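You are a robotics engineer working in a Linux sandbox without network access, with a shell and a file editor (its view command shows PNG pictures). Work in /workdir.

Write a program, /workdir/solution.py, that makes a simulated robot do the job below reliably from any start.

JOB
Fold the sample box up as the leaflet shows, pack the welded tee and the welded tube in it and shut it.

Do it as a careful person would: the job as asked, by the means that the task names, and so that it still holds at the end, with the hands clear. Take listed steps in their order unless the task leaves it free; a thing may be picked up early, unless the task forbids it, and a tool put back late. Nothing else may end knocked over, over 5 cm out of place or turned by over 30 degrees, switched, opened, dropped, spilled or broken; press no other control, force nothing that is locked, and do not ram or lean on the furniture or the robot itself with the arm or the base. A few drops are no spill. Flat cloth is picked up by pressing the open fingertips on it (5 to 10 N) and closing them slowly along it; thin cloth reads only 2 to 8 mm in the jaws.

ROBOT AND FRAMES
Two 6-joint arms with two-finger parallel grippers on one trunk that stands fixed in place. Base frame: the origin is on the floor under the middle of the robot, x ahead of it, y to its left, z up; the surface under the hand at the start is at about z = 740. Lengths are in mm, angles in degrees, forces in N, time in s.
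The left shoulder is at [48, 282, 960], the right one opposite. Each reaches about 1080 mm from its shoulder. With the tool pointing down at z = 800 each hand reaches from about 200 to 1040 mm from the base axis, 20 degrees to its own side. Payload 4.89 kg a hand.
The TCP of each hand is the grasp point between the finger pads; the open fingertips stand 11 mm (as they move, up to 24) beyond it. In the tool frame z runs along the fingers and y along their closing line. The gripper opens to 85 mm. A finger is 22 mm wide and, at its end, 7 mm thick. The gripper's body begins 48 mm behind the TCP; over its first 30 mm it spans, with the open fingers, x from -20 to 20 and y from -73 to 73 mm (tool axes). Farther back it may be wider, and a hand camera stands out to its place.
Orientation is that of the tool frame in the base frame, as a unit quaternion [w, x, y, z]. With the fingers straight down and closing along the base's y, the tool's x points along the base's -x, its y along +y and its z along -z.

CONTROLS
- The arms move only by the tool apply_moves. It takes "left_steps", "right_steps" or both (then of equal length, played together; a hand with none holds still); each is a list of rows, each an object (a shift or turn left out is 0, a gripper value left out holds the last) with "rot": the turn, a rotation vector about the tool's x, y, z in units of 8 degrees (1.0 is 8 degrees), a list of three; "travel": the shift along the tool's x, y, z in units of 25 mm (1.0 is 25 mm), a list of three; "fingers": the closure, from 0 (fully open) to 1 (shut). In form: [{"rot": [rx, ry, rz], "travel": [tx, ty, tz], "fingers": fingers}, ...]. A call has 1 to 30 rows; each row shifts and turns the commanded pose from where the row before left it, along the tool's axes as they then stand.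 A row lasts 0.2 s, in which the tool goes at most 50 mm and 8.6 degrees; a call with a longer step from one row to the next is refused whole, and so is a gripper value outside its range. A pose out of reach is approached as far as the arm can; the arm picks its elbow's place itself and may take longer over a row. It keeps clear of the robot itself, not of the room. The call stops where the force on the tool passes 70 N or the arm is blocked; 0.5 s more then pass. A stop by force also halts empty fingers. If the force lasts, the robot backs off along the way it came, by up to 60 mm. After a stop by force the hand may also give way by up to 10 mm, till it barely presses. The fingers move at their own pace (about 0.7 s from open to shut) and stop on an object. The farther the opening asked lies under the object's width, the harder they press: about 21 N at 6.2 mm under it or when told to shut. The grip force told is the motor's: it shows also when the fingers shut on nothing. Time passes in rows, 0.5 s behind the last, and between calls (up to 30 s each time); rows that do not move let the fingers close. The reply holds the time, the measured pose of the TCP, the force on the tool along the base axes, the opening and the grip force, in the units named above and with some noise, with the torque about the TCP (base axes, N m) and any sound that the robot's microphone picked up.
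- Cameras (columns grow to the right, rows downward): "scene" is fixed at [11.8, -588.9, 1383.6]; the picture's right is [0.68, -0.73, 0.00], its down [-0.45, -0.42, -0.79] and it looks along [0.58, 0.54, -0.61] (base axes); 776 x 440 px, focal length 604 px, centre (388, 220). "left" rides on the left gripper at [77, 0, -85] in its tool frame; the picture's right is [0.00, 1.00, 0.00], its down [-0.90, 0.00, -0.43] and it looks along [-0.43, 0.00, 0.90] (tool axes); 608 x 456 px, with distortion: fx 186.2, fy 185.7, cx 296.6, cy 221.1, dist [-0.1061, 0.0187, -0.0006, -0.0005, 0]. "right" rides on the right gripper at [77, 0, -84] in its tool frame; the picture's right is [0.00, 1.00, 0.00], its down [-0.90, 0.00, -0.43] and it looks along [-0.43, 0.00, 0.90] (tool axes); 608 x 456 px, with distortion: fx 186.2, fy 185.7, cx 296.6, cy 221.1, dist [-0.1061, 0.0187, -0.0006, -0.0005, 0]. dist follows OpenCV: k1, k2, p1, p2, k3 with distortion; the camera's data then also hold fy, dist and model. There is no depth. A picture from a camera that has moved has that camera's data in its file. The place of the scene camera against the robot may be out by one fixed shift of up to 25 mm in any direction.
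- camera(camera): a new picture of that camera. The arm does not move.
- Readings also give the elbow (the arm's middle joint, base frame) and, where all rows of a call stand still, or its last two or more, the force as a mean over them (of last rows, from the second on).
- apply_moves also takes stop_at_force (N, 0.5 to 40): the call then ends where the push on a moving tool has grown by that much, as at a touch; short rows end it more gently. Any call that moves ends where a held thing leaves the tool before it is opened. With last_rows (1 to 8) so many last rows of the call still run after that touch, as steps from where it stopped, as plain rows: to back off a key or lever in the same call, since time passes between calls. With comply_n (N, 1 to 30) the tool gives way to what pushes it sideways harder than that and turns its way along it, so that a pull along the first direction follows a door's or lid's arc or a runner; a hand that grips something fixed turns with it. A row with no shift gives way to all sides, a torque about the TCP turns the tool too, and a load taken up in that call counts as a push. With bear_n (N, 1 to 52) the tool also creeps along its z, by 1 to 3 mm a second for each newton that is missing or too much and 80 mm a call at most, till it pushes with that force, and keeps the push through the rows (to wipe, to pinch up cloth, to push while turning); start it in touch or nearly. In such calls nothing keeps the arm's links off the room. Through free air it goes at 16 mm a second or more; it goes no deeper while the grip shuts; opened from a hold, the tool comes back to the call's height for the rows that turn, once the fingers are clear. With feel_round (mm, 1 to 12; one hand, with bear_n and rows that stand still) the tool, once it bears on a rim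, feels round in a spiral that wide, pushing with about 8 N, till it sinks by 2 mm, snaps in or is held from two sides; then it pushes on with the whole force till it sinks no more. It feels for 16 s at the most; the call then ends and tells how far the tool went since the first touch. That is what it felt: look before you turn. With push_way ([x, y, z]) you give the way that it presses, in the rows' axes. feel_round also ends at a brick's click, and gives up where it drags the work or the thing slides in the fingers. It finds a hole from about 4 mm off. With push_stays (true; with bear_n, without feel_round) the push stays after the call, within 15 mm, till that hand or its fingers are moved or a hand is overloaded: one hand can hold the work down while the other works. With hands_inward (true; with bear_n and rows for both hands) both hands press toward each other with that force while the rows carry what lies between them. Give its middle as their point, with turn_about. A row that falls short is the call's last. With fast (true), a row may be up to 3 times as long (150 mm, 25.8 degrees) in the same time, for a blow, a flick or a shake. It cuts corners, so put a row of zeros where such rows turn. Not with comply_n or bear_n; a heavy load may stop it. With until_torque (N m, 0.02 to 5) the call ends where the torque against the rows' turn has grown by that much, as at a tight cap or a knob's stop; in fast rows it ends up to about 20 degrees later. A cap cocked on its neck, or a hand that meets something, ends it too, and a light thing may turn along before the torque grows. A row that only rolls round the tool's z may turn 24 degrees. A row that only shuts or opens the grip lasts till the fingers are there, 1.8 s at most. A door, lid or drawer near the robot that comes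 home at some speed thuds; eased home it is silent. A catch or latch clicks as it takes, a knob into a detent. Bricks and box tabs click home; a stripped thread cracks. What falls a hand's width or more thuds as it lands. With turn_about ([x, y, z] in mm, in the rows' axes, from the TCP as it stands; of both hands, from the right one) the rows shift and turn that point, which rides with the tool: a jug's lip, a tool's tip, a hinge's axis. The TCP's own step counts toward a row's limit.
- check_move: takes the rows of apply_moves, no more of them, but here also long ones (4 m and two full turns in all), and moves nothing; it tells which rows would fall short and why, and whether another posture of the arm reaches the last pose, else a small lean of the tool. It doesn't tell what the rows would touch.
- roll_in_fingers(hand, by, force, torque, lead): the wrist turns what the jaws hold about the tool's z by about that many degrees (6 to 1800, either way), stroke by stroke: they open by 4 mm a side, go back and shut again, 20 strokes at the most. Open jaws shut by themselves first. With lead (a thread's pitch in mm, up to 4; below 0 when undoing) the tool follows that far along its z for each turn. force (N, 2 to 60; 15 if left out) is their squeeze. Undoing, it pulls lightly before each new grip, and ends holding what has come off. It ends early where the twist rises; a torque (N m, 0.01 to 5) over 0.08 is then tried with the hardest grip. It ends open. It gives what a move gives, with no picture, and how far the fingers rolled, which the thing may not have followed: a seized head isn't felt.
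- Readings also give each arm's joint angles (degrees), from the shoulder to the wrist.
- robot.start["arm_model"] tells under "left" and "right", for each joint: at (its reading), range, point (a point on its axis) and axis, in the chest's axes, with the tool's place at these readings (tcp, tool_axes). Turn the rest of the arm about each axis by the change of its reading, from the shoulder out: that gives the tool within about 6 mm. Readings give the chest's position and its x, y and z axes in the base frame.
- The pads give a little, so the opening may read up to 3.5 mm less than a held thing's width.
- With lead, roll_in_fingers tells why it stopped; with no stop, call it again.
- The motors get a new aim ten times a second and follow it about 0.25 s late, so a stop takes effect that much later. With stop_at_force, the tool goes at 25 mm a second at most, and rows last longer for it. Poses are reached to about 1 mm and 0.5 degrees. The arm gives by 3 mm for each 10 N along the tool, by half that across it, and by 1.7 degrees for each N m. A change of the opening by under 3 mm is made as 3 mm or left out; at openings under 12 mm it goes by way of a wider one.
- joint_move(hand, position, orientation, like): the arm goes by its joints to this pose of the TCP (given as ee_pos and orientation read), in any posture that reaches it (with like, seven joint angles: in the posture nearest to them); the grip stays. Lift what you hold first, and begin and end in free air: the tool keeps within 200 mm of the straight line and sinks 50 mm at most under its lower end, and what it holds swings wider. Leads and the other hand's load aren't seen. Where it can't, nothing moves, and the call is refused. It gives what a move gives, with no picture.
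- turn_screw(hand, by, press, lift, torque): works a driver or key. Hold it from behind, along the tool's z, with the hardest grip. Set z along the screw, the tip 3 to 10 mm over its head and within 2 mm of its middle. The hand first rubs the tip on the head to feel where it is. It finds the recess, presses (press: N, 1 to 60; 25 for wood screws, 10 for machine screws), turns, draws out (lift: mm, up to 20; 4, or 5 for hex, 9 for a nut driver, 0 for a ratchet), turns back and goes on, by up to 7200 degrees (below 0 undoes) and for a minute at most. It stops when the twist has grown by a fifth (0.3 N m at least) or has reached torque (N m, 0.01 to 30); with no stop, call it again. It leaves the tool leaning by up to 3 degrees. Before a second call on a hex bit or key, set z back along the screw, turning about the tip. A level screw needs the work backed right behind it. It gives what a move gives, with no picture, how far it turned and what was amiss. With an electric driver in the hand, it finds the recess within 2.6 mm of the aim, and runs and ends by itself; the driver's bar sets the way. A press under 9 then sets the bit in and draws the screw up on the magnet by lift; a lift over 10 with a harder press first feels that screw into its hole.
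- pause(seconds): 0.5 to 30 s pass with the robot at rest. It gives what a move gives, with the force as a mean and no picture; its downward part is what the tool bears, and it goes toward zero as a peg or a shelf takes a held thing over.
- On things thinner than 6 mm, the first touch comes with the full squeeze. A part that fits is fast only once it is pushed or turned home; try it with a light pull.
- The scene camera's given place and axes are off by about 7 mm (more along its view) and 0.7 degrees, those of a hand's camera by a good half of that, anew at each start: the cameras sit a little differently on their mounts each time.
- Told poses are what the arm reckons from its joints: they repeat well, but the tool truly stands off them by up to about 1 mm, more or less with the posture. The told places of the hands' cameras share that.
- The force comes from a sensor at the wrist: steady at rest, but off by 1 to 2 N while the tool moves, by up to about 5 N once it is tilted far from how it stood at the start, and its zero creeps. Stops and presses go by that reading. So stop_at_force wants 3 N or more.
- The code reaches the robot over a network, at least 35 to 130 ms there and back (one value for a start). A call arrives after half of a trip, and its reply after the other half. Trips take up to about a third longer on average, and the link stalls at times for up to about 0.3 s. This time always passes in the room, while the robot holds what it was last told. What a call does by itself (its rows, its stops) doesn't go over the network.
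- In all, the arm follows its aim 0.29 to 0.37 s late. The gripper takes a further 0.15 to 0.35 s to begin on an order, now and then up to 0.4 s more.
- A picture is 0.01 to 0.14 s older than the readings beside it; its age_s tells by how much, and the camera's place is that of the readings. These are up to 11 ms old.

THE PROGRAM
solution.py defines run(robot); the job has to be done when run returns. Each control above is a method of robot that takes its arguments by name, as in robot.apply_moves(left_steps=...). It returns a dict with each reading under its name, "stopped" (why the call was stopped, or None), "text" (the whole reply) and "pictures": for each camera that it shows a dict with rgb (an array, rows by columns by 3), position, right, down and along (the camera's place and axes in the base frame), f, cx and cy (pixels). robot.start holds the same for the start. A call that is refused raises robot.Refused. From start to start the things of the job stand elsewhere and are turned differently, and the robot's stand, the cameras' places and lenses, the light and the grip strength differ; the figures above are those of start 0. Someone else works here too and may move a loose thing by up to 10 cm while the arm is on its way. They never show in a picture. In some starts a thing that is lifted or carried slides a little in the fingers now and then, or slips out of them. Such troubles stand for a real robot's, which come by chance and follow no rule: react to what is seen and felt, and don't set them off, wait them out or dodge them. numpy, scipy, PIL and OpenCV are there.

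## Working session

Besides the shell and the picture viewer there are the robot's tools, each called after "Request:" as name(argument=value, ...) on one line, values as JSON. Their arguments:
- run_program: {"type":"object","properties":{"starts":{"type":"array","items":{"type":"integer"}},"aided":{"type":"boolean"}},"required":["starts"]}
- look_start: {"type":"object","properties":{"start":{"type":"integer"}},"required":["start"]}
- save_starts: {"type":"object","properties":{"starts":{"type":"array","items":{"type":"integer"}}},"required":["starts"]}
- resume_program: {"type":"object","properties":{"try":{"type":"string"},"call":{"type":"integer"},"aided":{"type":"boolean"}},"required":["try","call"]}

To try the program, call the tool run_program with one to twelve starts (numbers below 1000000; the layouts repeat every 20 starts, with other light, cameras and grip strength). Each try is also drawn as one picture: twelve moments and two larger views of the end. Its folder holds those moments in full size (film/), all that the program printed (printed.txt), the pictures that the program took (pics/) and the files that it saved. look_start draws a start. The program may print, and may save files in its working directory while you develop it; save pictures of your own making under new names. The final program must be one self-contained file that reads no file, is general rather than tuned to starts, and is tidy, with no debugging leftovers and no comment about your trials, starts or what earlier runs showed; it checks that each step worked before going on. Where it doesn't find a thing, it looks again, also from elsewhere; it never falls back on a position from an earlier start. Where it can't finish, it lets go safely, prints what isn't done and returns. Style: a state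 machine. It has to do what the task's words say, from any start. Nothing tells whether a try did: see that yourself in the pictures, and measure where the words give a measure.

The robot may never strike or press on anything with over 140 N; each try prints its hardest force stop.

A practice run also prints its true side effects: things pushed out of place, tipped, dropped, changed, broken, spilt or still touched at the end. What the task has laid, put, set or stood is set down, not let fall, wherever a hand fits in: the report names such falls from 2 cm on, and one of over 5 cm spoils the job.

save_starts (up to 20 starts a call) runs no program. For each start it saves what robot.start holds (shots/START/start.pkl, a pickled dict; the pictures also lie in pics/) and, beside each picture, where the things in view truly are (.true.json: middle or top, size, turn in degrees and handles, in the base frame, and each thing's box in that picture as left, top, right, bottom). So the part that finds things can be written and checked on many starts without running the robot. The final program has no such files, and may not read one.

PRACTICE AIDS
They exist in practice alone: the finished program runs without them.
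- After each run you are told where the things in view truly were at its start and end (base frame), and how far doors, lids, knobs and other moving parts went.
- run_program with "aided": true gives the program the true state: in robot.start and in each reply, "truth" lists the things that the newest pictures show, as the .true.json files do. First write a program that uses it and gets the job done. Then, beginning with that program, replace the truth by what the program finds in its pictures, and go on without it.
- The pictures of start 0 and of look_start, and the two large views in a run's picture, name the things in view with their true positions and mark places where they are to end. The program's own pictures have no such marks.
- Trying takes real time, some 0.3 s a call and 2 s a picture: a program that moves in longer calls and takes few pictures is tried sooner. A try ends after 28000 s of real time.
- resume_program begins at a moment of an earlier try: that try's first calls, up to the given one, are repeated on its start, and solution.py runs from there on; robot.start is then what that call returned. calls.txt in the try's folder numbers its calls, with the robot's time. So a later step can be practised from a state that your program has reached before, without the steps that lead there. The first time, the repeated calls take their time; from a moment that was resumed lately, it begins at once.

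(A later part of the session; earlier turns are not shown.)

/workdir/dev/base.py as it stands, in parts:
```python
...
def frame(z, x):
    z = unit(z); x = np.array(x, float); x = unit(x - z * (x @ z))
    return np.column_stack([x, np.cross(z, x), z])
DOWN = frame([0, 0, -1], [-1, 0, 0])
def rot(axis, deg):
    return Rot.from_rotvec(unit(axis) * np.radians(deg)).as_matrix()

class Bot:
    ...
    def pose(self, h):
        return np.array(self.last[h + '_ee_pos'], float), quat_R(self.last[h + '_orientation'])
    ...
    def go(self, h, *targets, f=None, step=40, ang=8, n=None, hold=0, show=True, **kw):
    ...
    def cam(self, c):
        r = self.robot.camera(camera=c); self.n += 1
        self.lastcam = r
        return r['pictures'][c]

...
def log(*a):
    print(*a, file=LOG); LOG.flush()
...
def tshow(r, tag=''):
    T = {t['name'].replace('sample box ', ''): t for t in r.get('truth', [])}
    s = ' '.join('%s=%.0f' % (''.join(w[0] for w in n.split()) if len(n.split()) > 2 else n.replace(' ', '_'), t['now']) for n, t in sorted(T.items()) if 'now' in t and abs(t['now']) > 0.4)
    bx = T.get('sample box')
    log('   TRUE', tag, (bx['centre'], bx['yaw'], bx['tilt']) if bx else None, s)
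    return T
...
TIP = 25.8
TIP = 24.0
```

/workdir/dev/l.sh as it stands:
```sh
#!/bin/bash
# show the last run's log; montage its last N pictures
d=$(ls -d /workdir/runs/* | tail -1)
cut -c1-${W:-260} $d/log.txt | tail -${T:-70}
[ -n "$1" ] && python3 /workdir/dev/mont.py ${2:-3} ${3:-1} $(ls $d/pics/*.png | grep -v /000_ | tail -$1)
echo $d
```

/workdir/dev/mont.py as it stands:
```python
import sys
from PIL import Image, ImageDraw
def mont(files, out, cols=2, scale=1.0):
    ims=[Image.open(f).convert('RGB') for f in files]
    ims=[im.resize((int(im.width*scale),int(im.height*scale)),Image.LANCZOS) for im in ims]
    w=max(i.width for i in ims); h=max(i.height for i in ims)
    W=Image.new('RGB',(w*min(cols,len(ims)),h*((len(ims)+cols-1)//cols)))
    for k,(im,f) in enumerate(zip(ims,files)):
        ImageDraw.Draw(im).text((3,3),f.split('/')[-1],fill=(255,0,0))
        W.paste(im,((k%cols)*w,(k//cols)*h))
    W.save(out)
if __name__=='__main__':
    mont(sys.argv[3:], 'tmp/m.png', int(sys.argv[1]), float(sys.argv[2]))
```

Request:
resume_program(try="005_start1", call=5, aided=true)

```text
start 1: the program ran to its end; ended at 51 s after 15 calls; force stops 0; side effects: lab box is still touched; picture: runs/006_start1/film.png
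truly, at the start (base frame, mm): sample box middle [491.0, 70.0, 741.0], turned 0.0 degrees; welded tee middle [471.0, -298.0, 750.0], turned 55.0 degrees; sample box inside top [491.0, 72.0, 743.0], turned 0.0 degrees; welded tube middle [393.0, 436.0, 750.0], turned -96.0 degrees; sample box lid flap middle [489.0, 374.0, 741.0], turned to 0.0 degrees (shut 90.0, open 0.0); sample box inner wall middle [492.0, -91.0, 741.0], turned to 0.0 degrees (shut 90.0, open 0.0); sample box wall top middle [492.0, -64.0, 741.0], turned to -0.0 degrees (shut 90.0, open 0.0); sample box right front ear middle [608.0, -36.0, 741.0], turned to -0.0 degrees (shut 90.0, open 0.0); sample box front wall middle [492.0, -36.0, 741.0], turned to -0.0 degrees (shut 90.0, open 0.0); sample box right lid wing middle [596.0, 281.0, 741.0], turned to 0.0 degrees (shut 90.0, open 0.0); sample box lid middle [490.0, 278.0, 741.0], turned to 0.0 degrees (shut 90.0, open 0.0); leaflet middle [762.0, 90.0, 873.0], turned -91.0 degrees; sample box right side middle [607.0, 71.0, 741.0], turned to 0.0 degrees (shut 90.0, open 0.0); sample box left front ear middle [376.0, -38.0, 741.0], turned to -0.0 degrees (shut 90.0, open 0.0); sample box left lid wing middle [384.0, 280.0, 741.0], turned to 0.0 degrees (shut 90.0, open 0.0); sample box right back ear middle [606.0, 177.0, 741.0], turned to 0.0 degrees (shut 90.0, open 0.0)
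truly, at the end (base frame, mm): sample box middle [491.0, 70.0, 741.0], turned 0.0 degrees; welded tee middle [471.0, -298.0, 750.0], turned 55.0 degrees; sample box inside top [491.0, 72.0, 743.0], turned 0.0 degrees; welded tube middle [393.0, 436.0, 750.0], turned -96.0 degrees; sample box back wall middle [491.0, 177.0, 741.0], turned to 0.1 degrees (shut 90.0, open 0.0); sample box right side middle [607.0, 70.0, 742.0], turned to 0.1 degrees (shut 90.0, open 0.0); sample box right front ear middle [607.0, -37.0, 742.0], turned to -0.0 degrees (shut 90.0, open 0.0); sample box left back ear middle [375.0, 176.0, 742.0], turned to 0.1 degrees (shut 90.0, open 0.0); sample box left side middle [375.0, 70.0, 742.0], turned to 0.1 degrees (shut 90.0, open 0.0); leaflet middle [762.0, 90.0, 873.0], turned -91.0 degrees; sample box lid middle [491.0, 278.0, 742.0], turned to -0.1 degrees (shut 90.0, open 0.0); sample box right back ear middle [607.0, 176.0, 742.0], turned to 0.1 degrees (shut 90.0, open 0.0); sample box left lid wing middle [385.0, 281.0, 742.0], turned to 0.0 degrees (shut 90.0, open 0.0); sample box front wall middle [491.0, -36.0, 742.0], turned to 0.0 degrees (shut 90.0, open 0.0); sample box wall top middle [491.0, -64.0, 742.0], turned to -0.0 degrees (shut 90.0, open 0.0); sample box right lid wing middle [597.0, 281.0, 742.0], turned to -0.0 degrees (shut 90.0, open 0.0)
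truly, parts that move: sample box lid flap turns from 90 (shut) to 0 (open) degrees: 0 at the start, 0 to 0 on the way, 0 at the end; sample box inner wall turns from 90 (shut) to 0 (open) degrees: 0 at the start, 0 to 0 on the way, -0 at the end; sample box wall top turns from 90 (shut) to 0 (open) degrees: -0 at the start, -0 to -0 on the way, -0 at the end; sample box right front ear turns from 90 (shut) to 0 (open) degrees: -0 at the start, -0 to -0 on the way, -0 at the end; sample box front wall turns from 90 (shut) to 0 (open) degrees: -0 at the start, -0 to -0 on the way, 0 at the end; sample box right lid wing turns from 90 (shut) to 0 (open) degrees: 0 at the start, 0 to 0 on the way, -0 at the end; sample box lid turns from 90 (shut) to 0 (open) degrees: 0 at the start, -0.1 to 0 on the way, -0.1 at the end; sample box right side turns from 90 (shut) to 0 (open) degrees: 0 at the start, 0 to 8.2 on the way, 0.1 at the end
```

```bash
cd /workdir; dev/l.sh 3
```

```text
#1 t=15.6 r p=[636.2, 39.3, 765.2] e=[0. 0. 0.] F=[8.3, -0.4, -0.4] w=0.0 | oF=[-4.6, -0.7, 23.9] 
#2 t=16.9 r p=[636.0, 38.9, 767.2] e=[0. 0. 0.] F=[9.9, -3.0, -0.8] w=0.0 | oF=[-4.7, -0.3, 23.7] 
   TRUE 5 ([491.0, 70.0, 741.0], 0.0, 0) right_side=4
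#3 t=18.9 r p=[635.3, 40.0, 771.7] e=[0. 0. 0.] F=[9.3, -2.1, -1.6] w=0.0 | oF=[-4.6, -0.3, 24.1] 
   TRUE 10 ([491.0, 70.0, 741.0], 0.0, 0) right_side=8
#4 t=20.7 r p=[629.8, 41.3, 776.5] e=[0. 0. 0.] F=[0.3, -0.2, -0.3] w=0.0 | oF=[-4.4, -0.3, 23.9] 
   TRUE 15 ([491.0, 70.0, 741.0], 0.0, 0) 
#5 t=22.9 r p=[613.7, 39.8, 780.0] e=[0. 0. 0.] F=[0.8, -0.2, -0.2] w=0.0 | oF=[-4.5, -0.4, 23.8] 
   TRUE 20 ([491.0, 70.0, 741.0], 0.0, 0) 
#6 t=27.6 r p=[577.9, 39.8, 787.7] e=[0. 0. 0.] F=[0.6, 0.0, -0.2] w=0.0 | oF=[-4.1, -0.4, 23.7] 
   TRUE 30 ([491.0, 70.0, 741.0], 0.0, 0) 
#8 t=39.0 r p=[502.6, 39.6, 792.9] e=[0. 0. 0.] F=[0.8, 0.2, 0.0] w=0.0 | oF=[-3.8, -0.4, 23.6] 
   TRUE 40 ([491.0, 70.0, 741.0], 0.0, 0) 
   TRUE  ([491.0, 70.0, 741.0], 0.0, 0) 
#10 t=45.5 r p=[603.4, 40.5, 786.8] e=[-2.6  0.5 -2.2] F=[0.0, 0.1, 0.1] w=0.0 | oF=[-3.5, -0.2, 23.6] 
   TRUE 115 ([491.0, 70.0, 741.0], 0.0, 0) 
#11 t=47.2 r p=[593.7, 39.9, 787.5] e=[-2.3 -0.1 -1.5] F=[0.6, -0.1, -0.3] w=0.0 | oF=[-3.5, -0.4, 23.7] 
   TRUE 105 ([491.0, 70.0, 741.0], 0.0, 0) 
#12 t=48.8 r p=[588.5, 40.1, 787.6] e=[-2.5  0.1 -1.4] F=[0.6, 0.0, -0.3] w=0.0 | oF=[-3.5, -0.5, 23.4] 
   TRUE 100 ([491.0, 70.0, 741.0], 0.0, 0) 
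#13 t=50.6 r p=[638.4, 40.1, 787.1] e=[-2.6  0.1 -1.9] F=[-0.2, 0.2, -0.2] w=0.0 | oF=[-4.0, -0.2, 24.1] 
   TRUE back ([491.0, 70.0, 741.0], 0.0, 0) 
   TRUE  ([491.0, 70.0, 741.0], 0.0, 0) 
   TRUE  ([491.0, 70.0, 741.0], 0.0, 0) 
/workdir/runs/006_start1
```

```bash
cd /workdir; cat > dev/e4.py <<'EOF'
def run(robot):
    b = Bot(robot)
    # right hand horizontal pointing +y, left camera looks down on it
    RR = frame([0, 1, 0], [0, 0, -1])
    RR = frame([0, 1, -0.0], [0, 0, 1])
    b.go('right', ([480, 60, 880], RR))
    RL = DOWN
    # left camera is at tcp + (-77, 0, 85); looks along (0.43,0,-0.9)
    b.go('left', ([540, 120, 1000], RL), f=1)
    b.go('left', ([520, 110, 925], RL)); b.cam('left')
    RL2 = rot([0,1,0], -20) @ DOWN
    b.go('left', ([590, 130, 925], RL2)); b.cam('left')
    b.go('left', ([590, 130, 1000], RL2))
    b.go('right', ([480, 60, 880], RR), f=1, hold=5)
    b.go('left', ([520, 110, 925], RL)); b.cam('left')
    b.go('left', ([520, 130, 1000], RL))
    RL3 = frame([0,0,-1],[0,-1,0])
    b.go('left', ([480, 170, 900], RL3)); b.cam('left')
    b.go('left', ([480, 160, 860], RL3)); b.cam('left')
    b.go('right', ([480, 60, 880], RR), f=0, hold=5)
    b.go('left', ([520, 160, 860], RL3)); b.cam('left')
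    b.cam('scene')
EOF
cat dev/base.py dev/e4.py > solution.py
```

```text
(no output)
```

Request:
run_program(starts=[1])

```text
start 1: the program ran to its end; ended at 21 s after 19 calls; force stops 0; side effects: none; picture: runs/007_start1/film.png
truly, at the start (base frame, mm): sample box middle [491.0, 70.0, 741.0], turned 0.0 degrees; welded tee middle [471.0, -298.0, 750.0], turned 55.0 degrees; sample box inside top [491.0, 72.0, 743.0], turned 0.0 degrees; welded tube middle [393.0, 436.0, 750.0], turned -96.0 degrees; sample box lid flap middle [489.0, 374.0, 741.0], turned to 0.0 degrees (shut 90.0, open 0.0); sample box inner wall middle [492.0, -91.0, 741.0], turned to 0.0 degrees (shut 90.0, open 0.0); sample box wall top middle [492.0, -64.0, 741.0], turned to -0.0 degrees (shut 90.0, open 0.0); sample box right front ear middle [608.0, -36.0, 741.0], turned to -0.0 degrees (shut 90.0, open 0.0); sample box front wall middle [492.0, -36.0, 741.0], turned to -0.0 degrees (shut 90.0, open 0.0); sample box right lid wing middle [596.0, 281.0, 741.0], turned to 0.0 degrees (shut 90.0, open 0.0); sample box lid middle [490.0, 278.0, 741.0], turned to 0.0 degrees (shut 90.0, open 0.0); leaflet middle [762.0, 90.0, 873.0], turned -91.0 degrees; sample box right side middle [607.0, 71.0, 741.0], turned to 0.0 degrees (shut 90.0, open 0.0); sample box left front ear middle [376.0, -38.0, 741.0], turned to -0.0 degrees (shut 90.0, open 0.0); sample box left lid wing middle [384.0, 280.0, 741.0], turned to 0.0 degrees (shut 90.0, open 0.0); sample box right back ear middle [606.0, 177.0, 741.0], turned to 0.0 degrees (shut 90.0, open 0.0)
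truly, at the end (base frame, mm): sample box middle [491.0, 70.0, 741.0], turned 0.0 degrees; welded tee middle [467.0, -297.0, 750.0], turned 55.0 degrees; sample box inside top [491.0, 72.0, 743.0], turned 0.0 degrees; welded tube middle [393.0, 436.0, 750.0], turned -96.0 degrees; sample box back wall middle [490.0, 177.0, 741.0], turned to -0.0 degrees (shut 90.0, open 0.0); sample box right back ear middle [606.0, 177.0, 741.0], turned to 0.0 degrees (shut 90.0, open 0.0); sample box lid middle [490.0, 278.0, 741.0], turned to 0.0 degrees (shut 90.0, open 0.0); sample box right side middle [607.0, 71.0, 741.0], turned to 0.0 degrees (shut 90.0, open 0.0); sample box front wall middle [492.0, -36.0, 741.0], turned to -0.0 degrees (shut 90.0, open 0.0); sample box right lid wing middle [596.0, 281.0, 741.0], turned to 0.0 degrees (shut 90.0, open 0.0); sample box left back ear middle [374.0, 175.0, 741.0], turned to 0.0 degrees (shut 90.0, open 0.0); sample box left side middle [375.0, 70.0, 741.0], turned to 0.0 degrees (shut 90.0, open 0.0); sample box wall top middle [492.0, -64.0, 741.0], turned to -0.0 degrees (shut 90.0, open 0.0); sample box left front ear middle [376.0, -38.0, 741.0], turned to -0.0 degrees (shut 90.0, open 0.0); sample box inner wall middle [492.0, -91.0, 741.0], turned to 0.0 degrees (shut 90.0, open 0.0); sample box left lid wing middle [384.0, 280.0, 741.0], turned to 0.0 degrees (shut 90.0, open 0.0)
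truly, parts that move: sample box lid flap turns from 90 (shut) to 0 (open) degrees: 0 at the start, 0 to 0 on the way, 0 at the end; sample box inner wall turns from 90 (shut) to 0 (open) degrees: 0 at the start, 0 to 0 on the way, 0 at the end; sample box wall top turns from 90 (shut) to 0 (open) degrees: -0 at the start, -0 to -0 on the way, -0 at the end; sample box right front ear turns from 90 (shut) to 0 (open) degrees: -0 at the start, -0 to -0 on the way, -0 at the end; sample box front wall turns from 90 (shut) to 0 (open) degrees: -0 at the start, -0 to -0 on the way, -0 at the end; sample box right lid wing turns from 90 (shut) to 0 (open) degrees: 0 at the start, 0 to 0 on the way, 0 at the end; sample box lid turns from 90 (shut) to 0 (open) degrees: 0 at the start, 0 to 0 on the way, 0 at the end; sample box right side turns from 90 (shut) to 0 (open) degrees: 0 at the start, 0 to 0 on the way, 0 at the end
```

```bash
cd /workdir; dev/l.sh 7 3 1
```

```text
#1 t=4.3 r p=[484.8, 53.6, 894.8] e=[0. 0. 0.] F=[1.6, 2.1, 0.9] w=85.2 | oF=[-0.6, -0.1, 0.7] ['the right forearm leant on something, up to 71 N', 'hardest press of base, trunk or arm so far: 60 N', 'stops so far: 1', 'stopped in row 16 (right hand): the arm 
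#2 t=6.7 l p=[540.3, 120.0, 999.5] e=[ 0.3  0.  -0.5] F=[-0.2, -0.1, -0.4] w=0.0 | oF=[1.7, 1.8, 0.6] ['hardest press of base, trunk or arm so far: 60 N', 'stops so far: 1']
#3 t=7.9 l p=[519.8, 110.8, 925.0] e=[-0.2  0.8  0. ] F=[0.0, 0.0, -0.1] w=0.0 | oF=[1.8, 1.4, 0.2] ['hardest press of base, trunk or arm so far: 60 N', 'stops so far: 1']
#5 t=9.3 l p=[590.3, 131.0, 924.2] e=[ 0.3  1.  -0.8] F=[-0.6, 0.0, -0.9] w=0.0 | oF=[1.8, 1.6, 0.5] ['hardest press of base, trunk or arm so far: 60 N', 'stops so far: 1']
#7 t=10.6 l p=[590.1, 130.6, 999.6] e=[ 0.1  0.6 -0.4] F=[-0.1, -0.2, -1.2] w=0.0 | oF=[1.9, 1.4, 0.3] ['hardest press of base, trunk or arm so far: 60 N', 'stops so far: 1']
#8 t=11.5 r p=[486.0, 53.4, 896.1] e=[0. 0. 0.] F=[1.9, 2.1, 0.5] w=14.4 | oF=[-0.4, -0.2, -1.6] ['the right forearm leant on something, up to 35 N', 'hardest press of base, trunk or arm so far: 60 N', 'stops so far: 2', 'stopped in row 2 (right hand): the arm
#9 t=12.9 l p=[519.4, 109.7, 925.0] e=[-0.6 -0.3  0. ] F=[-0.3, -0.1, -0.2] w=0.0 | oF=[1.3, 1.7, 0.4] ['hardest press of base, trunk or arm so far: 60 N', 'stops so far: 2']
#11 t=14.2 l p=[519.8, 130.7, 999.8] e=[-0.2  0.7 -0.2] F=[-0.3, -0.1, -0.2] w=0.0 | oF=[1.7, 2.0, 0.4] ['hardest press of base, trunk or arm so far: 60 N', 'stops so far: 2']
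#12 t=17.4 l p=[479.8, 170.7, 900.6] e=[-0.2  0.7  0.6] F=[0.0, 0.0, -0.1] w=0.0 | oF=[1.8, 1.6, 0.5] ['hardest press of base, trunk or arm so far: 60 N', 'stops so far: 2']
#14 t=18.7 l p=[479.5, 160.4, 860.2] e=[-0.5  0.4  0.2] F=[0.0, 0.3, -0.3] w=0.0 | oF=[1.7, 1.5, 0.3] ['hardest press of base, trunk or arm so far: 60 N', 'stops so far: 2']
#16 t=19.7 r p=[487.3, 53.4, 897.2] e=[0. 0. 0.] F=[1.9, 1.3, 0.6] w=61.6 | oF=[-0.1, 0.1, -0.4] ['the right forearm leant on something, up to 43 N', 'hardest press of base, trunk or arm so far: 60 N', 'stops so far: 3', 'stopped in row 2 (right hand): the arm
#17 t=20.7 l p=[519.1, 160.3, 859.7] e=[-0.9  0.3 -0.3] F=[-0.2, 0.1, -0.1] w=0.0 | oF=[1.8, 1.5, 0.3] ['hardest press of base, trunk or arm so far: 60 N', 'stops so far: 3']
/workdir/runs/007_start1
```

View /workdir/tmp/m.png

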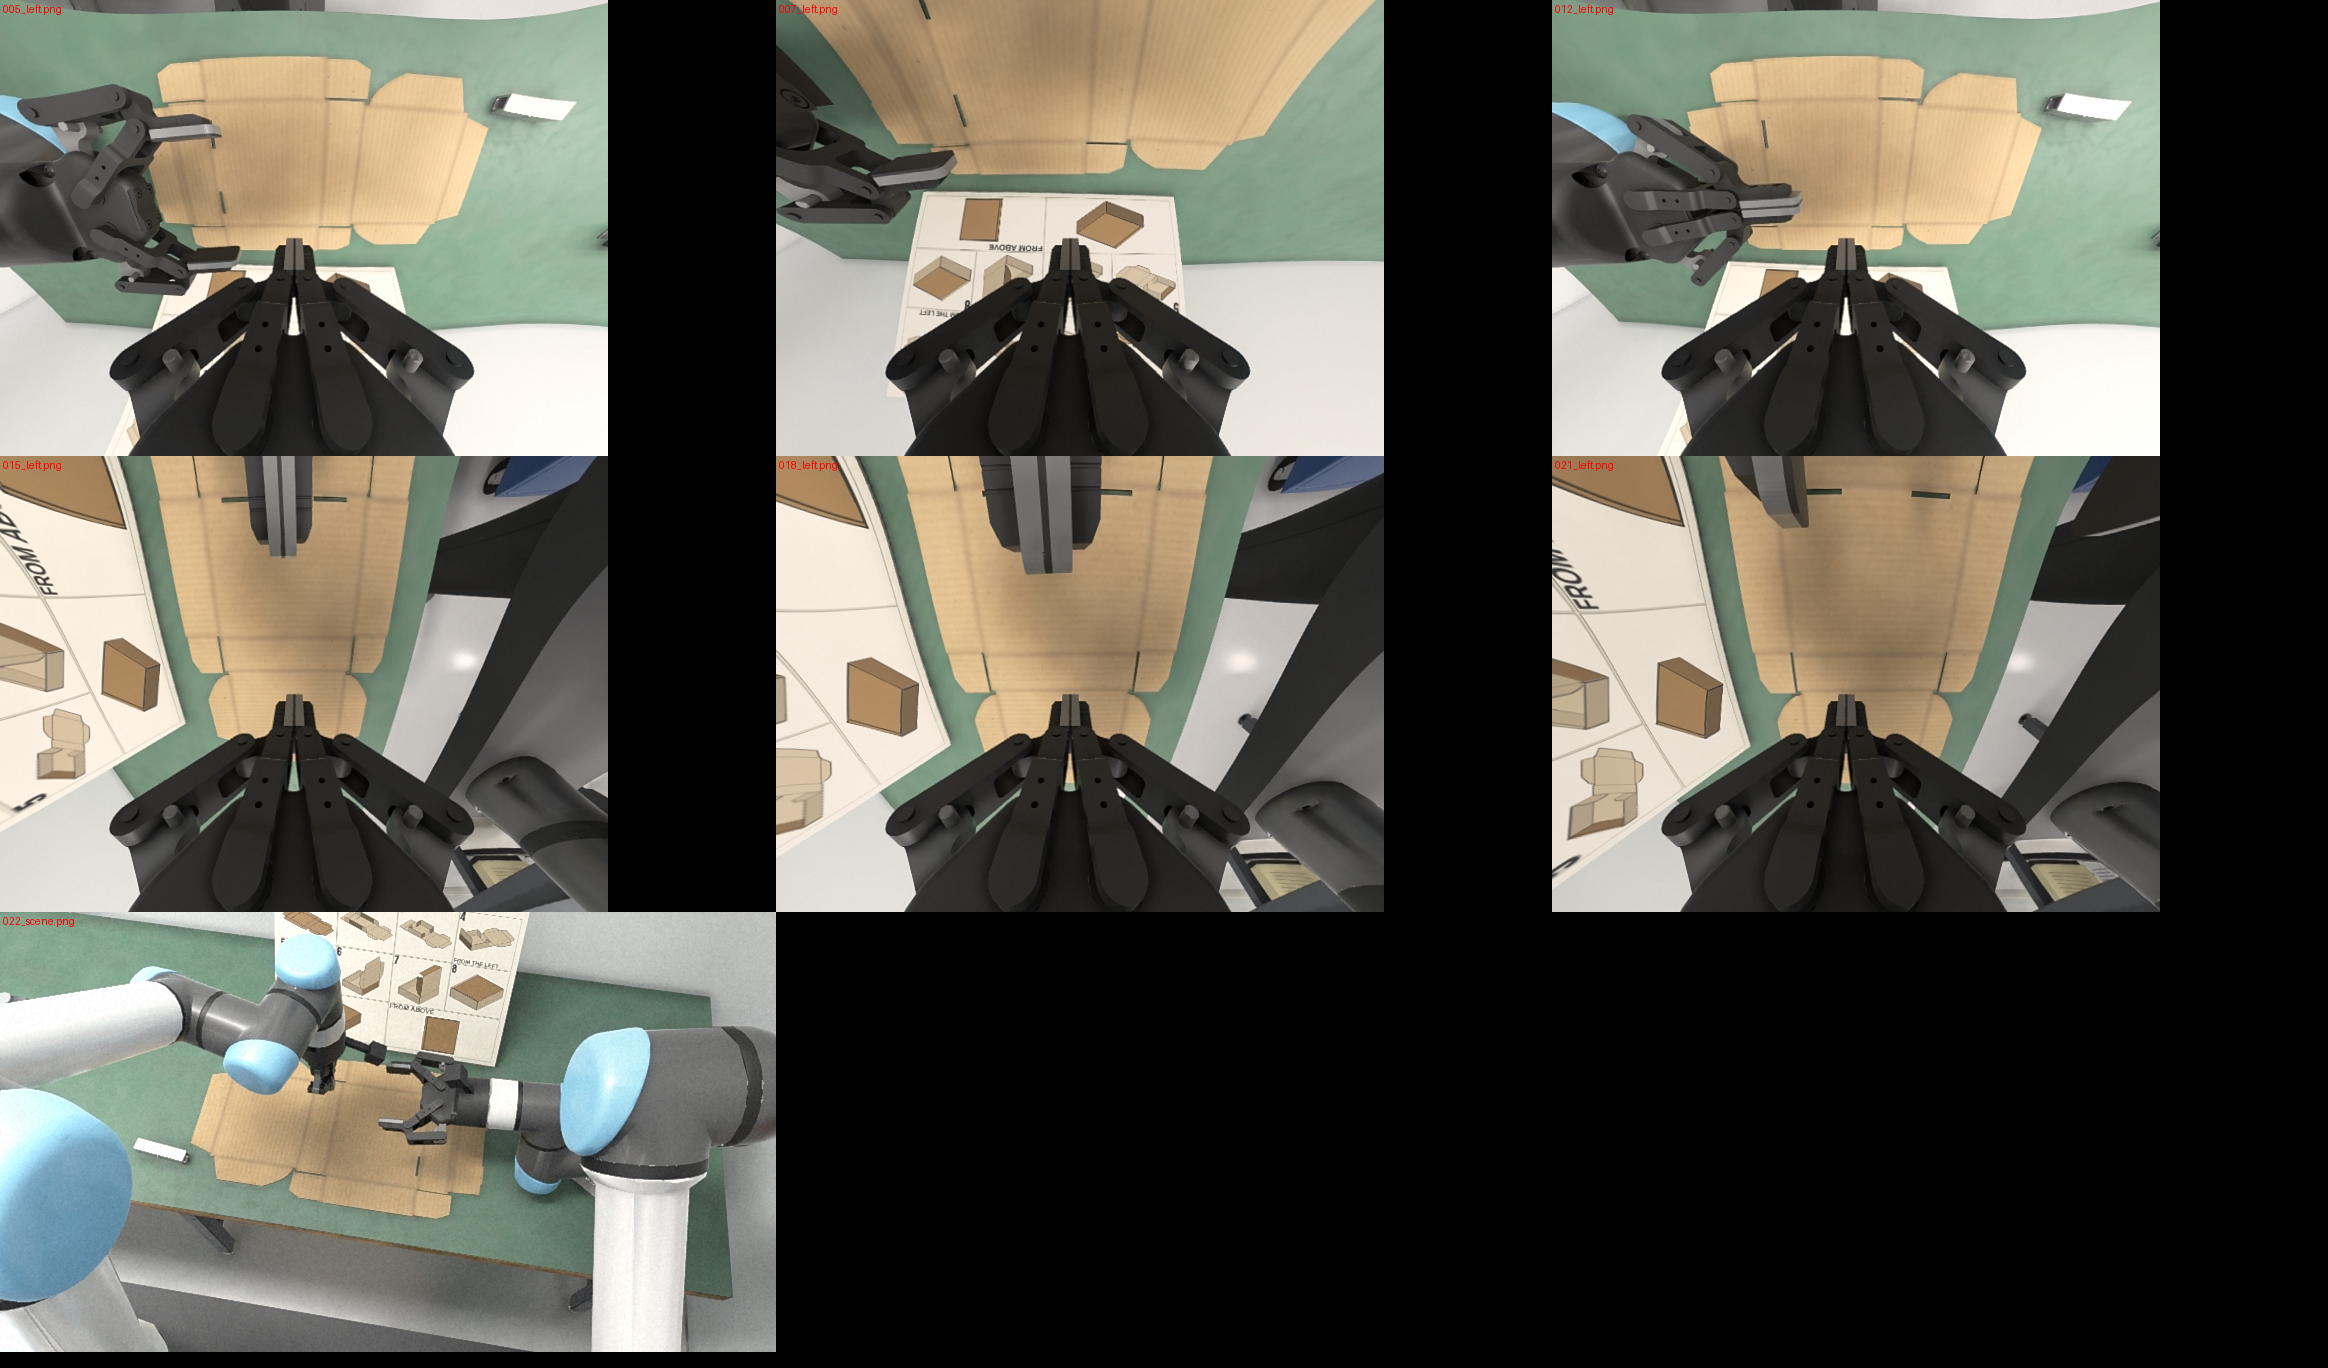

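```bash
cd /workdir; cat >> dev/base.py <<'EOF'
def reach(w):
    return np.sqrt(57.15 ** 2 - (w / 2 - 4.9) ** 2) - 32.9
def _show(self, h):
    r = self.last
    o = 'left' if h == 'right' else 'right'
    extra = [l[:70] for l in r['text'].split('\n') if not l.startswith(('left', 'right', 't:', 'chest', 'hardest', 'stops so'))]
    log('#%d t=%.1f %s p=%s e=%s F=%s w=%s | oF=%s %s' % (self.n, r['t'], h[0], r[h + '_ee_pos'], np.round(self.pose(h)[0] - self.cmd[h][0], 1), r[h + '_wrist_force'], r[h + '_gripper_width'], r[o + '_wrist_force'], extra or ''))
Bot.show = _show
EOF
cat > dev/e5.py <<'EOF'
def run(robot):
    b = Bot(robot)
    T = tshow(robot.start)
    Rb = rot([0,0,1], T['sample box']['yaw'])
    C = np.array(T['sample box']['centre'], float); C[2] = 740
    W = lambda x, y, z: C + Rb @ [x, y, z]
    RL = Rb @ rot([1,0,0], -25) @ frame([0,0,-1],[0,1,0])
    zl = RL[:, 2]
    b.go('left', (W(0, 60, 100) - TIP * zl, RL), (W(0, 60, 12) - TIP * zl, RL), f=1)
    b.go('left', (b.cmd['left'][0], RL), hold=3, bear_n=25, push_stays=True, push_way=[float(v) for v in RL.T @ [0, 0, -1]])
    for f in [0.1, 0.2, 0.3, 0.4, 0.5, 0.6, 0.7, 0.8, 0.9, 0.5]:
        b.go('right', b.cmd['right'], f=f, hold=2)
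    w = b.last['right_gripper_width']
    th = 20
    RR = Rb @ rot([0,1,0], -th) @ frame([0,0,-1],[0,-1,0])
    sy = -np.sign((Rb.T @ RR[:, 1])[0])
    off = np.array([0, sy * w / 2, reach(w)])
    P = lambda x, z: (W(x, -30, z) - RR @ off, RR)
    cur = lambda: Rb.T @ (b.pose('right')[0] + b.pose('right')[1] @ off - C)
    b.go('right', P(-150, 100), P(-150, 10))
    for z in [3, 2, 1, 0, -1]:
        b.go('right', P(-150, z), step=3, hold=2); log(cur())
    b.go('right', P(-150, 0), step=3, hold=2); log(cur())
    for x in [-143, -141, -140, -139, -138]:
        b.go('right', P(x, 0), step=3, hold=2); log(cur()); tshow(b.last)
    b.cam('right'); 
    r = 46.5
    for a in [5, 10, 15, 20, 30, 40, 50, 60]:
        b.go('right', P(-91.5 - r * np.cos(np.radians(a)), r * np.sin(np.radians(a))), step=3, hold=2); log(cur())
        tshow(b.last, a)
    b.cam('right'); tshow(b.lastcam)
    b.go('right', P(-150, 40), step=10); tshow(b.last, 'back')
    b.cam('right'); tshow(b.lastcam)
EOF
cat dev/base.py dev/e5.py > solution.py
```

```text
(no output)
```

Request:
run_program(starts=[1], aided=true)

```text
start 1: the program ran to its end; ended at 59 s after 36 calls; force stops 0; side effects: lab box is still touched; picture: runs/008_start1/film.png
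truly, at the start (base frame, mm): sample box middle [491.0, 70.0, 741.0], turned 0.0 degrees; welded tee middle [471.0, -298.0, 750.0], turned 55.0 degrees; sample box inside top [491.0, 72.0, 743.0], turned 0.0 degrees; welded tube middle [393.0, 436.0, 750.0], turned -96.0 degrees; sample box lid flap middle [489.0, 374.0, 741.0], turned to 0.0 degrees (shut 90.0, open 0.0); sample box inner wall middle [492.0, -91.0, 741.0], turned to 0.0 degrees (shut 90.0, open 0.0); sample box wall top middle [492.0, -64.0, 741.0], turned to -0.0 degrees (shut 90.0, open 0.0); sample box right front ear middle [608.0, -36.0, 741.0], turned to -0.0 degrees (shut 90.0, open 0.0); sample box front wall middle [492.0, -36.0, 741.0], turned to -0.0 degrees (shut 90.0, open 0.0); sample box right lid wing middle [596.0, 281.0, 741.0], turned to 0.0 degrees (shut 90.0, open 0.0); sample box lid middle [490.0, 278.0, 741.0], turned to 0.0 degrees (shut 90.0, open 0.0); leaflet middle [762.0, 90.0, 873.0], turned -91.0 degrees; sample box right side middle [607.0, 71.0, 741.0], turned to 0.0 degrees (shut 90.0, open 0.0); sample box left front ear middle [376.0, -38.0, 741.0], turned to -0.0 degrees (shut 90.0, open 0.0); sample box left lid wing middle [384.0, 280.0, 741.0], turned to 0.0 degrees (shut 90.0, open 0.0); sample box right back ear middle [606.0, 177.0, 741.0], turned to 0.0 degrees (shut 90.0, open 0.0)
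truly, at the end (base frame, mm): sample box middle [492.0, 70.0, 741.0], turned 0.0 degrees; welded tee middle [471.0, -298.0, 750.0], turned 55.0 degrees; sample box inside top [492.0, 72.0, 743.0], turned 0.0 degrees; welded tube middle [393.0, 436.0, 750.0], turned -96.0 degrees; sample box back wall middle [491.0, 177.0, 741.0], turned to 0.1 degrees (shut 90.0, open 0.0); sample box left side middle [376.0, 70.0, 742.0], turned to 0.7 degrees (shut 90.0, open 0.0); sample box left front ear middle [376.0, -38.0, 742.0], turned to -0.0 degrees (shut 90.0, open 0.0); sample box right back ear middle [607.0, 177.0, 742.0], turned to 0.1 degrees (shut 90.0, open 0.0); sample box left back ear middle [375.0, 175.0, 742.0], turned to 0.1 degrees (shut 90.0, open 0.0); sample box right side middle [608.0, 71.0, 742.0], turned to 0.1 degrees (shut 90.0, open 0.0); sample box lid middle [491.0, 278.0, 742.0], turned to -0.1 degrees (shut 90.0, open 0.0); sample box front wall middle [492.0, -36.0, 742.0], turned to -0.0 degrees (shut 90.0, open 0.0); sample box right lid wing middle [597.0, 281.0, 742.0], turned to -0.0 degrees (shut 90.0, open 0.0); sample box left lid wing middle [385.0, 280.0, 742.0], turned to 0.0 degrees (shut 90.0, open 0.0); sample box wall top middle [492.0, -64.0, 742.0], turned to -0.0 degrees (shut 90.0, open 0.0); sample box inner wall middle [492.0, -91.0, 742.0], turned to -0.0 degrees (shut 90.0, open 0.0)
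truly, parts that move: sample box lid flap turns from 90 (shut) to 0 (open) degrees: 0 at the start, 0 to 0 on the way, 0 at the end; sample box inner wall turns from 90 (shut) to 0 (open) degrees: 0 at the start, 0 to 0 on the way, -0 at the end; sample box wall top turns from 90 (shut) to 0 (open) degrees: -0 at the start, -0 to -0 on the way, -0 at the end; sample box right front ear turns from 90 (shut) to 0 (open) degrees: -0 at the start, -0 to -0 on the way, -0 at the end; sample box front wall turns from 90 (shut) to 0 (open) degrees: -0 at the start, -0 to -0 on the way, -0 at the end; sample box right lid wing turns from 90 (shut) to 0 (open) degrees: 0 at the start, 0 to 0 on the way, -0 at the end; sample box lid turns from 90 (shut) to 0 (open) degrees: 0 at the start, -0.1 to 0 on the way, -0.1 at the end; sample box right side turns from 90 (shut) to 0 (open) degrees: 0 at the start, 0 to 0.1 on the way, 0.1 at the end
```

```bash
cd /workdir; T=90 W=150 dev/l.sh 3
```

```text
   TRUE  ([491.0, 70.0, 741.0], 0.0, 0) 
#1 t=3.9 l p=[491.1, 140.2, 773.5] e=[ 0.1  0.1 -0.3] F=[0.4, -0.3, 0.3] w=0.0 | oF=[-0.2, -0.1, -0.2] 
#2 t=5.4 l p=[491.0, 140.3, 768.6] e=[0. 0. 0.] F=[-5.6, -0.5, 25.2] w=0.0 | oF=[0.1, -0.1, 0.2] 
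#3 t=7.4 r p=[552.1, -92.5, 1071.8] e=[-0.5 -0.2 -0.1] F=[0.4, 0.0, -0.1] w=77.2 | oF=[-5.5, -0.3, 25.3] 
#4 t=9.2 r p=[552.1, -92.5, 1072.4] e=[-0.5 -0.2  0.5] F=[0.3, -0.1, -0.3] w=68.4 | oF=[-5.3, -0.4, 25.2] 
#5 t=10.9 r p=[551.7, -92.5, 1072.5] e=[-0.9 -0.2  0.6] F=[0.3, -0.3, 0.3] w=59.2 | oF=[-5.1, -0.6, 25.0] 
#6 t=12.7 r p=[552.2, -92.4, 1072.7] e=[-0.4 -0.1  0.8] F=[0.2, -0.1, 0.2] w=51.1 | oF=[-5.0, -0.5, 25.0] 
#7 t=14.3 r p=[552.2, -92.5, 1072.3] e=[-0.4 -0.2  0.4] F=[0.2, -0.1, -0.2] w=42.4 | oF=[-5.0, -0.4, 24.9] 
#8 t=16.0 r p=[551.7, -92.6, 1072.5] e=[-0.9 -0.3  0.6] F=[0.4, -0.2, -0.1] w=34.4 | oF=[-5.1, -0.5, 24.8] 
#9 t=17.8 r p=[552.2, -92.5, 1072.8] e=[-0.4 -0.2  0.9] F=[0.4, 0.0, 0.0] w=25.2 | oF=[-5.0, -0.5, 24.9] 
#10 t=19.6 r p=[551.7, -92.6, 1072.1] e=[-0.9 -0.3  0.2] F=[0.2, 0.2, 0.1] w=17.2 | oF=[-4.9, -0.2, 24.9] 
#11 t=21.3 r p=[551.8, -92.6, 1072.6] e=[-0.8 -0.3  0.7] F=[0.4, -0.4, 0.1] w=8.8 | oF=[-4.8, -0.7, 25.0] 
#12 t=23.3 r p=[552.4, -92.5, 1071.7] e=[-0.2 -0.2 -0.2] F=[0.1, -0.2, -0.2] w=42.8 | oF=[-4.8, -0.5, 25.0] 
#13 t=27.1 r p=[353.1, 39.7, 778.3] e=[-0.5 -0.3  0.5] F=[0.6, 0.9, 0.2] w=42.8 | oF=[-4.8, -0.8, 25.3] 
#14 t=28.8 r p=[353.0, 39.6, 771.0] e=[-0.6 -0.4  0.2] F=[0.3, 1.0, 0.5] w=42.8 | oF=[-4.5, -0.5, 25.0] 
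[-150.63321989  -30.3979798     3.17353231]
#15 t=30.2 r p=[352.5, 39.3, 770.1] e=[-1.1 -0.7  0.3] F=[0.5, 0.8, 0.2] w=42.8 | oF=[-4.3, -0.4, 24.9] 
[-151.13321989  -30.6979798     2.27353231]
#16 t=31.6 r p=[353.1, 39.4, 770.0] e=[-0.5 -0.6  1.2] F=[-0.3, 0.7, 1.8] w=42.8 | oF=[-4.4, -0.6, 24.7] 
[-150.61052815  -30.5265387     2.20885698]
#17 t=32.9 r p=[352.6, 39.4, 769.6] e=[-1.  -0.6  1.8] F=[0.0, 0.5, 4.6] w=42.8 | oF=[-4.2, -0.6, 24.6] 
[-151.11052815  -30.5265387     1.80885698]
#18 t=34.3 r p=[353.0, 39.4, 769.7] e=[-0.6 -0.6  2.9] F=[-0.9, -0.2, 5.4] w=42.8 | oF=[-4.2, -0.6, 24.4] 
[-150.74930349  -30.56205443    1.92655273]
#19 t=35.7 r p=[353.0, 39.4, 769.7] e=[-0.6 -0.6  1.9] F=[-0.8, -0.4, 5.4] w=42.8 | oF=[-4.3, -0.3, 24.6] 
[-150.74930349  -30.56205443    1.92655273]
#20 t=37.5 r p=[359.5, 39.8, 769.7] e=[-1.1 -0.2  1.9] F=[-3.3, 0.1, 6.2] w=43.2 | oF=[-4.0, -0.5, 24.7] 
[-144.32676176  -30.2110031     1.96221685]
   TRUE  ([491.0, 70.0, 741.0], 0.0, 0) 
#21 t=38.8 r p=[360.8, 39.6, 769.7] e=[-1.8 -0.4  1.9] F=[-3.1, 1.1, 5.6] w=43.2 | oF=[-3.8, -0.5, 24.7] 
[-143.03341692  -30.38643053    1.96529649]
   TRUE  ([492.0, 70.0, 741.0], 0.0, 0) 
#22 t=40.2 r p=[361.3, 39.8, 769.7] e=[-2.3 -0.2  1.9] F=[-3.2, 0.0, 5.9] w=43.2 | oF=[-3.8, -0.6, 24.5] 
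[-142.57210212  -30.2218952     1.98323503]
   TRUE  ([492.0, 70.0, 741.0], 0.0, 0) 
#23 t=41.8 r p=[363.0, 39.6, 769.7] e=[-1.6 -0.4  1.9] F=[-3.3, 1.0, 5.6] w=43.2 | oF=[-3.7, -0.5, 24.6] 
[-140.83341692  -30.38643053    1.96529649]
   TRUE  ([492.0, 70.0, 741.0], 0.0, 0) 
#24 t=43.2 r p=[363.4, 39.8, 769.7] e=[-2.2 -0.2  1.9] F=[-3.3, -0.8, 6.0] w=43.2 | oF=[-3.7, -0.6, 24.4] 
[-140.47210212  -30.2218952     1.98323503]
   TRUE  ([492.0, 70.0, 741.0], 0.0, 0) 
#26 t=44.9 r p=[365.2, 39.8, 772.1] e=[-0.6 -0.2  0.2] F=[0.1, 0.7, -0.1] w=42.8 | oF=[-3.9, -0.5, 24.6] 
[-138.43321989  -30.1979798     4.27353231]
   TRUE 5 ([492.0, 70.0, 741.0], 0.0, 0) left_side=1
#27 t=46.5 r p=[365.7, 40.1, 776.5] e=[-0.7  0.1  0.6] F=[0.3, 1.0, -0.2] w=42.8 | oF=[-4.1, -0.5, 24.7] 
[-137.93321989  -29.8979798     8.67353231]
   TRUE 10 ([492.0, 70.0, 741.0], 0.0, 0) left_side=1
#28 t=48.1 r p=[366.9, 40.2, 780.4] e=[-0.3  0.2  0.5] F=[0.7, 0.9, -0.6] w=42.8 | oF=[-4.0, -0.5, 24.6] 
[-136.73321989  -29.7979798    12.57353231]
   TRUE 15 ([492.0, 70.0, 741.0], 0.0, 0) left_side=1
#29 t=49.7 r p=[367.6, 39.0, 783.6] e=[-0.9 -1.  -0.1] F=[0.5, 1.0, -0.2] w=42.8 | oF=[-4.0, -0.6, 24.7] 
[-136.03321989  -30.9979798    15.77353231]
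   TRUE 20 ([492.0, 70.0, 741.0], 0.0, 0) left_side=1
#30 t=51.4 r p=[371.0, 39.3, 791.4] e=[-0.9 -0.7  0.3] F=[-0.1, 0.9, -0.1] w=42.8 | oF=[-3.7, -0.6, 24.7] 
[-132.63321989  -30.6979798    23.57353231]
   TRUE 30 ([492.0, 70.0, 741.0], 0.0, 0) left_side=1
#31 t=53.2 r p=[375.9, 40.1, 797.7] e=[-0.6  0.1 -0. ] F=[-0.1, 0.6, -0.3] w=42.8 | oF=[-3.6, -0.5, 24.7] 
[-127.73321989  -29.8979798    29.87353231]
   TRUE 40 ([492.0, 70.0, 741.0], 0.0, 0) left_side=1
#32 t=55.0 r p=[381.5, 39.9, 803.3] e=[-0.8 -0.1 -0.1] F=[0.0, 0.7, -0.1] w=42.8 | oF=[-3.5, -0.5, 24.6] 
[-122.13321989  -30.0979798    35.47353231]
   TRUE 50 ([492.0, 70.0, 741.0], 0.0, 0) left_side=1
#33 t=56.8 r p=[387.8, 39.7, 808.3] e=[-1.1 -0.3  0.2] F=[0.0, 1.3, -0.3] w=42.8 | oF=[-3.4, -0.5, 24.6] 
[-115.83321989  -30.2979798    40.47353231]
   TRUE 60 ([492.0, 70.0, 741.0], 0.0, 0) left_side=1
   TRUE  ([492.0, 70.0, 741.0], 0.0, 0) left_side=1
#35 t=58.4 r p=[352.8, 39.4, 807.9] e=[-0.8 -0.6  0.1] F=[0.7, 0.9, -0.3] w=42.8 | oF=[-3.7, -0.6, 24.4] 
   TRUE back ([492.0, 70.0, 741.0], 0.0, 0) left_side=1
   TRUE  ([492.0, 70.0, 741.0], 0.0, 0) left_side=1
/workdir/runs/008_start1
```

```bash
cd /workdir; cat >> dev/base.py <<'EOF'
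def _show(self, h):
    r = self.last
    o = 'left' if h == 'right' else 'right'
    extra = [l[:70] for l in r['text'].split('\n') if not l.startswith(('left', 'right', 't:', 'chest', 'hardest', 'stops so'))]
    T = {t['name'].replace('sample box ', ''): t for t in r.get('truth', [])}
    s = ' '.join('%s=%.1f' % (''.join(w[0] for w in n.split()) if len(n.split()) > 1 else n, t['now']) for n, t in sorted(T.items()) if 'now' in t and abs(t['now']) > 0.7)
    bx = T.get('sample box')
    if bx: s += ' @%d,%d,%d/%d/%d' % (*bx['centre'], bx['yaw'], bx['tilt'])
    p = self.cur(h) if hasattr(self, 'cur') else self.pose(h)[0]
    f = lambda v: ' '.join('%.1f' % x for x in v)
    log('#%d %s p %s F %s w %.0f oF %s | %s %s' % (self.n, h[0], f(p), f(r[h + '_wrist_force']), r[h + '_gripper_width'], f(r[o + '_wrist_force']), s, extra or ''))
Bot.show = _show
EOF
cat > dev/e5.py <<'EOF'
def run(robot):
    b = Bot(robot)
    T = tshow(robot.start)
    Rb = rot([0,0,1], T['sample box']['yaw'])
    C = np.array(T['sample box']['centre'], float); C[2] = 740
    W = lambda x, y, z: C + Rb @ [x, y, z]
    RL = Rb @ rot([1,0,0], -25) @ frame([0,0,-1],[0,1,0])
    zl = RL[:, 2]
    b.go('left', (W(0, 60, 100) - TIP * zl, RL), (W(0, 60, 12) - TIP * zl, RL), f=1)
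    b.go('left', (b.cmd['left'][0], RL), hold=3, bear_n=35, push_stays=True, push_way=[float(v) for v in RL.T @ [0, 0, -1]])
    w = 42.5
    th = 6
    RR = Rb @ rot([0,1,0], -th) @ frame([0,0,-1],[0,-1,0])
    sy = -np.sign((Rb.T @ RR[:, 1])[0])
    off = np.array([0, sy * w / 2, reach(w)])
    P = lambda x, z: (W(x, -30, z) - RR @ off, RR)
    b.cur = lambda h: Rb.T @ (b.pose('right')[0] + b.pose('right')[1] @ off - C)
    b.go('right', P(-150, 100), P(-150, 10), f=0.5)
    b.go('right', P(-146, 0.5), step=3, hold=2)
    b.cam('right')
    for x in [-141, -139, -137]:
        b.go('right', P(x, 0.5), step=3, hold=2)
    r = 45
    for a in [3, 6, 9, 12, 15, 20, 25, 30, 40, 50, 60]:
        b.go('right', P(-91.5 - r * np.cos(np.radians(a)), 0.5 + (r + 4) * np.sin(np.radians(a))), step=3, hold=2)
    b.cam('right'); tshow(b.lastcam)
    b.go('right', P(-150, 40), step=10)
    b.cam('right'); tshow(b.lastcam)
EOF
cat dev/base.py dev/e5.py > solution.py
```

```text
(no output)
```

Request:
run_program(starts=[1], aided=true)

```text
start 1: the program ran to its end; ended at 35 s after 22 calls; force stops 0; side effects: lab box is still touched; picture: runs/009_start1/film.png
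truly, at the start (base frame, mm): sample box middle [491.0, 70.0, 741.0], turned 0.0 degrees; welded tee middle [471.0, -298.0, 750.0], turned 55.0 degrees; sample box inside top [491.0, 72.0, 743.0], turned 0.0 degrees; welded tube middle [393.0, 436.0, 750.0], turned -96.0 degrees; sample box lid flap middle [489.0, 374.0, 741.0], turned to 0.0 degrees (shut 90.0, open 0.0); sample box inner wall middle [492.0, -91.0, 741.0], turned to 0.0 degrees (shut 90.0, open 0.0); sample box wall top middle [492.0, -64.0, 741.0], turned to -0.0 degrees (shut 90.0, open 0.0); sample box right front ear middle [608.0, -36.0, 741.0], turned to -0.0 degrees (shut 90.0, open 0.0); sample box front wall middle [492.0, -36.0, 741.0], turned to -0.0 degrees (shut 90.0, open 0.0); sample box right lid wing middle [596.0, 281.0, 741.0], turned to 0.0 degrees (shut 90.0, open 0.0); sample box lid middle [490.0, 278.0, 741.0], turned to 0.0 degrees (shut 90.0, open 0.0); leaflet middle [762.0, 90.0, 873.0], turned -91.0 degrees; sample box right side middle [607.0, 71.0, 741.0], turned to 0.0 degrees (shut 90.0, open 0.0); sample box left front ear middle [376.0, -38.0, 741.0], turned to -0.0 degrees (shut 90.0, open 0.0); sample box left lid wing middle [384.0, 280.0, 741.0], turned to 0.0 degrees (shut 90.0, open 0.0); sample box right back ear middle [606.0, 177.0, 741.0], turned to 0.0 degrees (shut 90.0, open 0.0)
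truly, at the end (base frame, mm): sample box middle [493.0, 70.0, 741.0], turned 1.0 degrees; welded tee middle [471.0, -298.0, 750.0], turned 55.0 degrees; sample box inside top [493.0, 72.0, 743.0], turned 1.0 degrees; welded tube middle [393.0, 436.0, 750.0], turned -96.0 degrees; sample box back wall middle [492.0, 177.0, 741.0], turned to 0.2 degrees (shut 90.0, open 0.0); sample box left side middle [377.0, 69.0, 742.0], turned to 0.6 degrees (shut 90.0, open 0.0); sample box left front ear middle [378.0, -38.0, 742.0], turned to -0.0 degrees (shut 90.0, open 0.0); sample box right back ear middle [608.0, 177.0, 742.0], turned to 0.2 degrees (shut 90.0, open 0.0); sample box left back ear middle [376.0, 175.0, 742.0], turned to 0.1 degrees (shut 90.0, open 0.0); sample box right side middle [609.0, 71.0, 742.0], turned to 0.1 degrees (shut 90.0, open 0.0); sample box lid middle [491.0, 278.0, 742.0], turned to -0.2 degrees (shut 90.0, open 0.0); sample box front wall middle [494.0, -36.0, 742.0], turned to -0.0 degrees (shut 90.0, open 0.0); sample box right lid wing middle [597.0, 282.0, 742.0], turned to -0.0 degrees (shut 90.0, open 0.0); sample box left lid wing middle [385.0, 280.0, 742.0], turned to -0.0 degrees (shut 90.0, open 0.0); sample box wall top middle [494.0, -64.0, 742.0], turned to -0.0 degrees (shut 90.0, open 0.0); sample box inner wall middle [494.0, -91.0, 742.0], turned to -0.0 degrees (shut 90.0, open 0.0)
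truly, parts that move: sample box lid flap turns from 90 (shut) to 0 (open) degrees: 0 at the start, 0 to 0 on the way, 0 at the end; sample box inner wall turns from 90 (shut) to 0 (open) degrees: 0 at the start, 0 to 0 on the way, -0 at the end; sample box wall top turns from 90 (shut) to 0 (open) degrees: -0 at the start, -0 to -0 on the way, -0 at the end; sample box right front ear turns from 90 (shut) to 0 (open) degrees: -0 at the start, -0 to -0 on the way, -0 at the end; sample box front wall turns from 90 (shut) to 0 (open) degrees: -0 at the start, -0 to -0 on the way, -0 at the end; sample box right lid wing turns from 90 (shut) to 0 (open) degrees: 0 at the start, 0 to 0 on the way, -0 at the end; sample box lid turns from 90 (shut) to 0 (open) degrees: 0 at the start, -0.2 to 0 on the way, -0.2 at the end; sample box right side turns from 90 (shut) to 0 (open) degrees: 0 at the start, 0 to 0.1 on the way, 0.1 at the end
```

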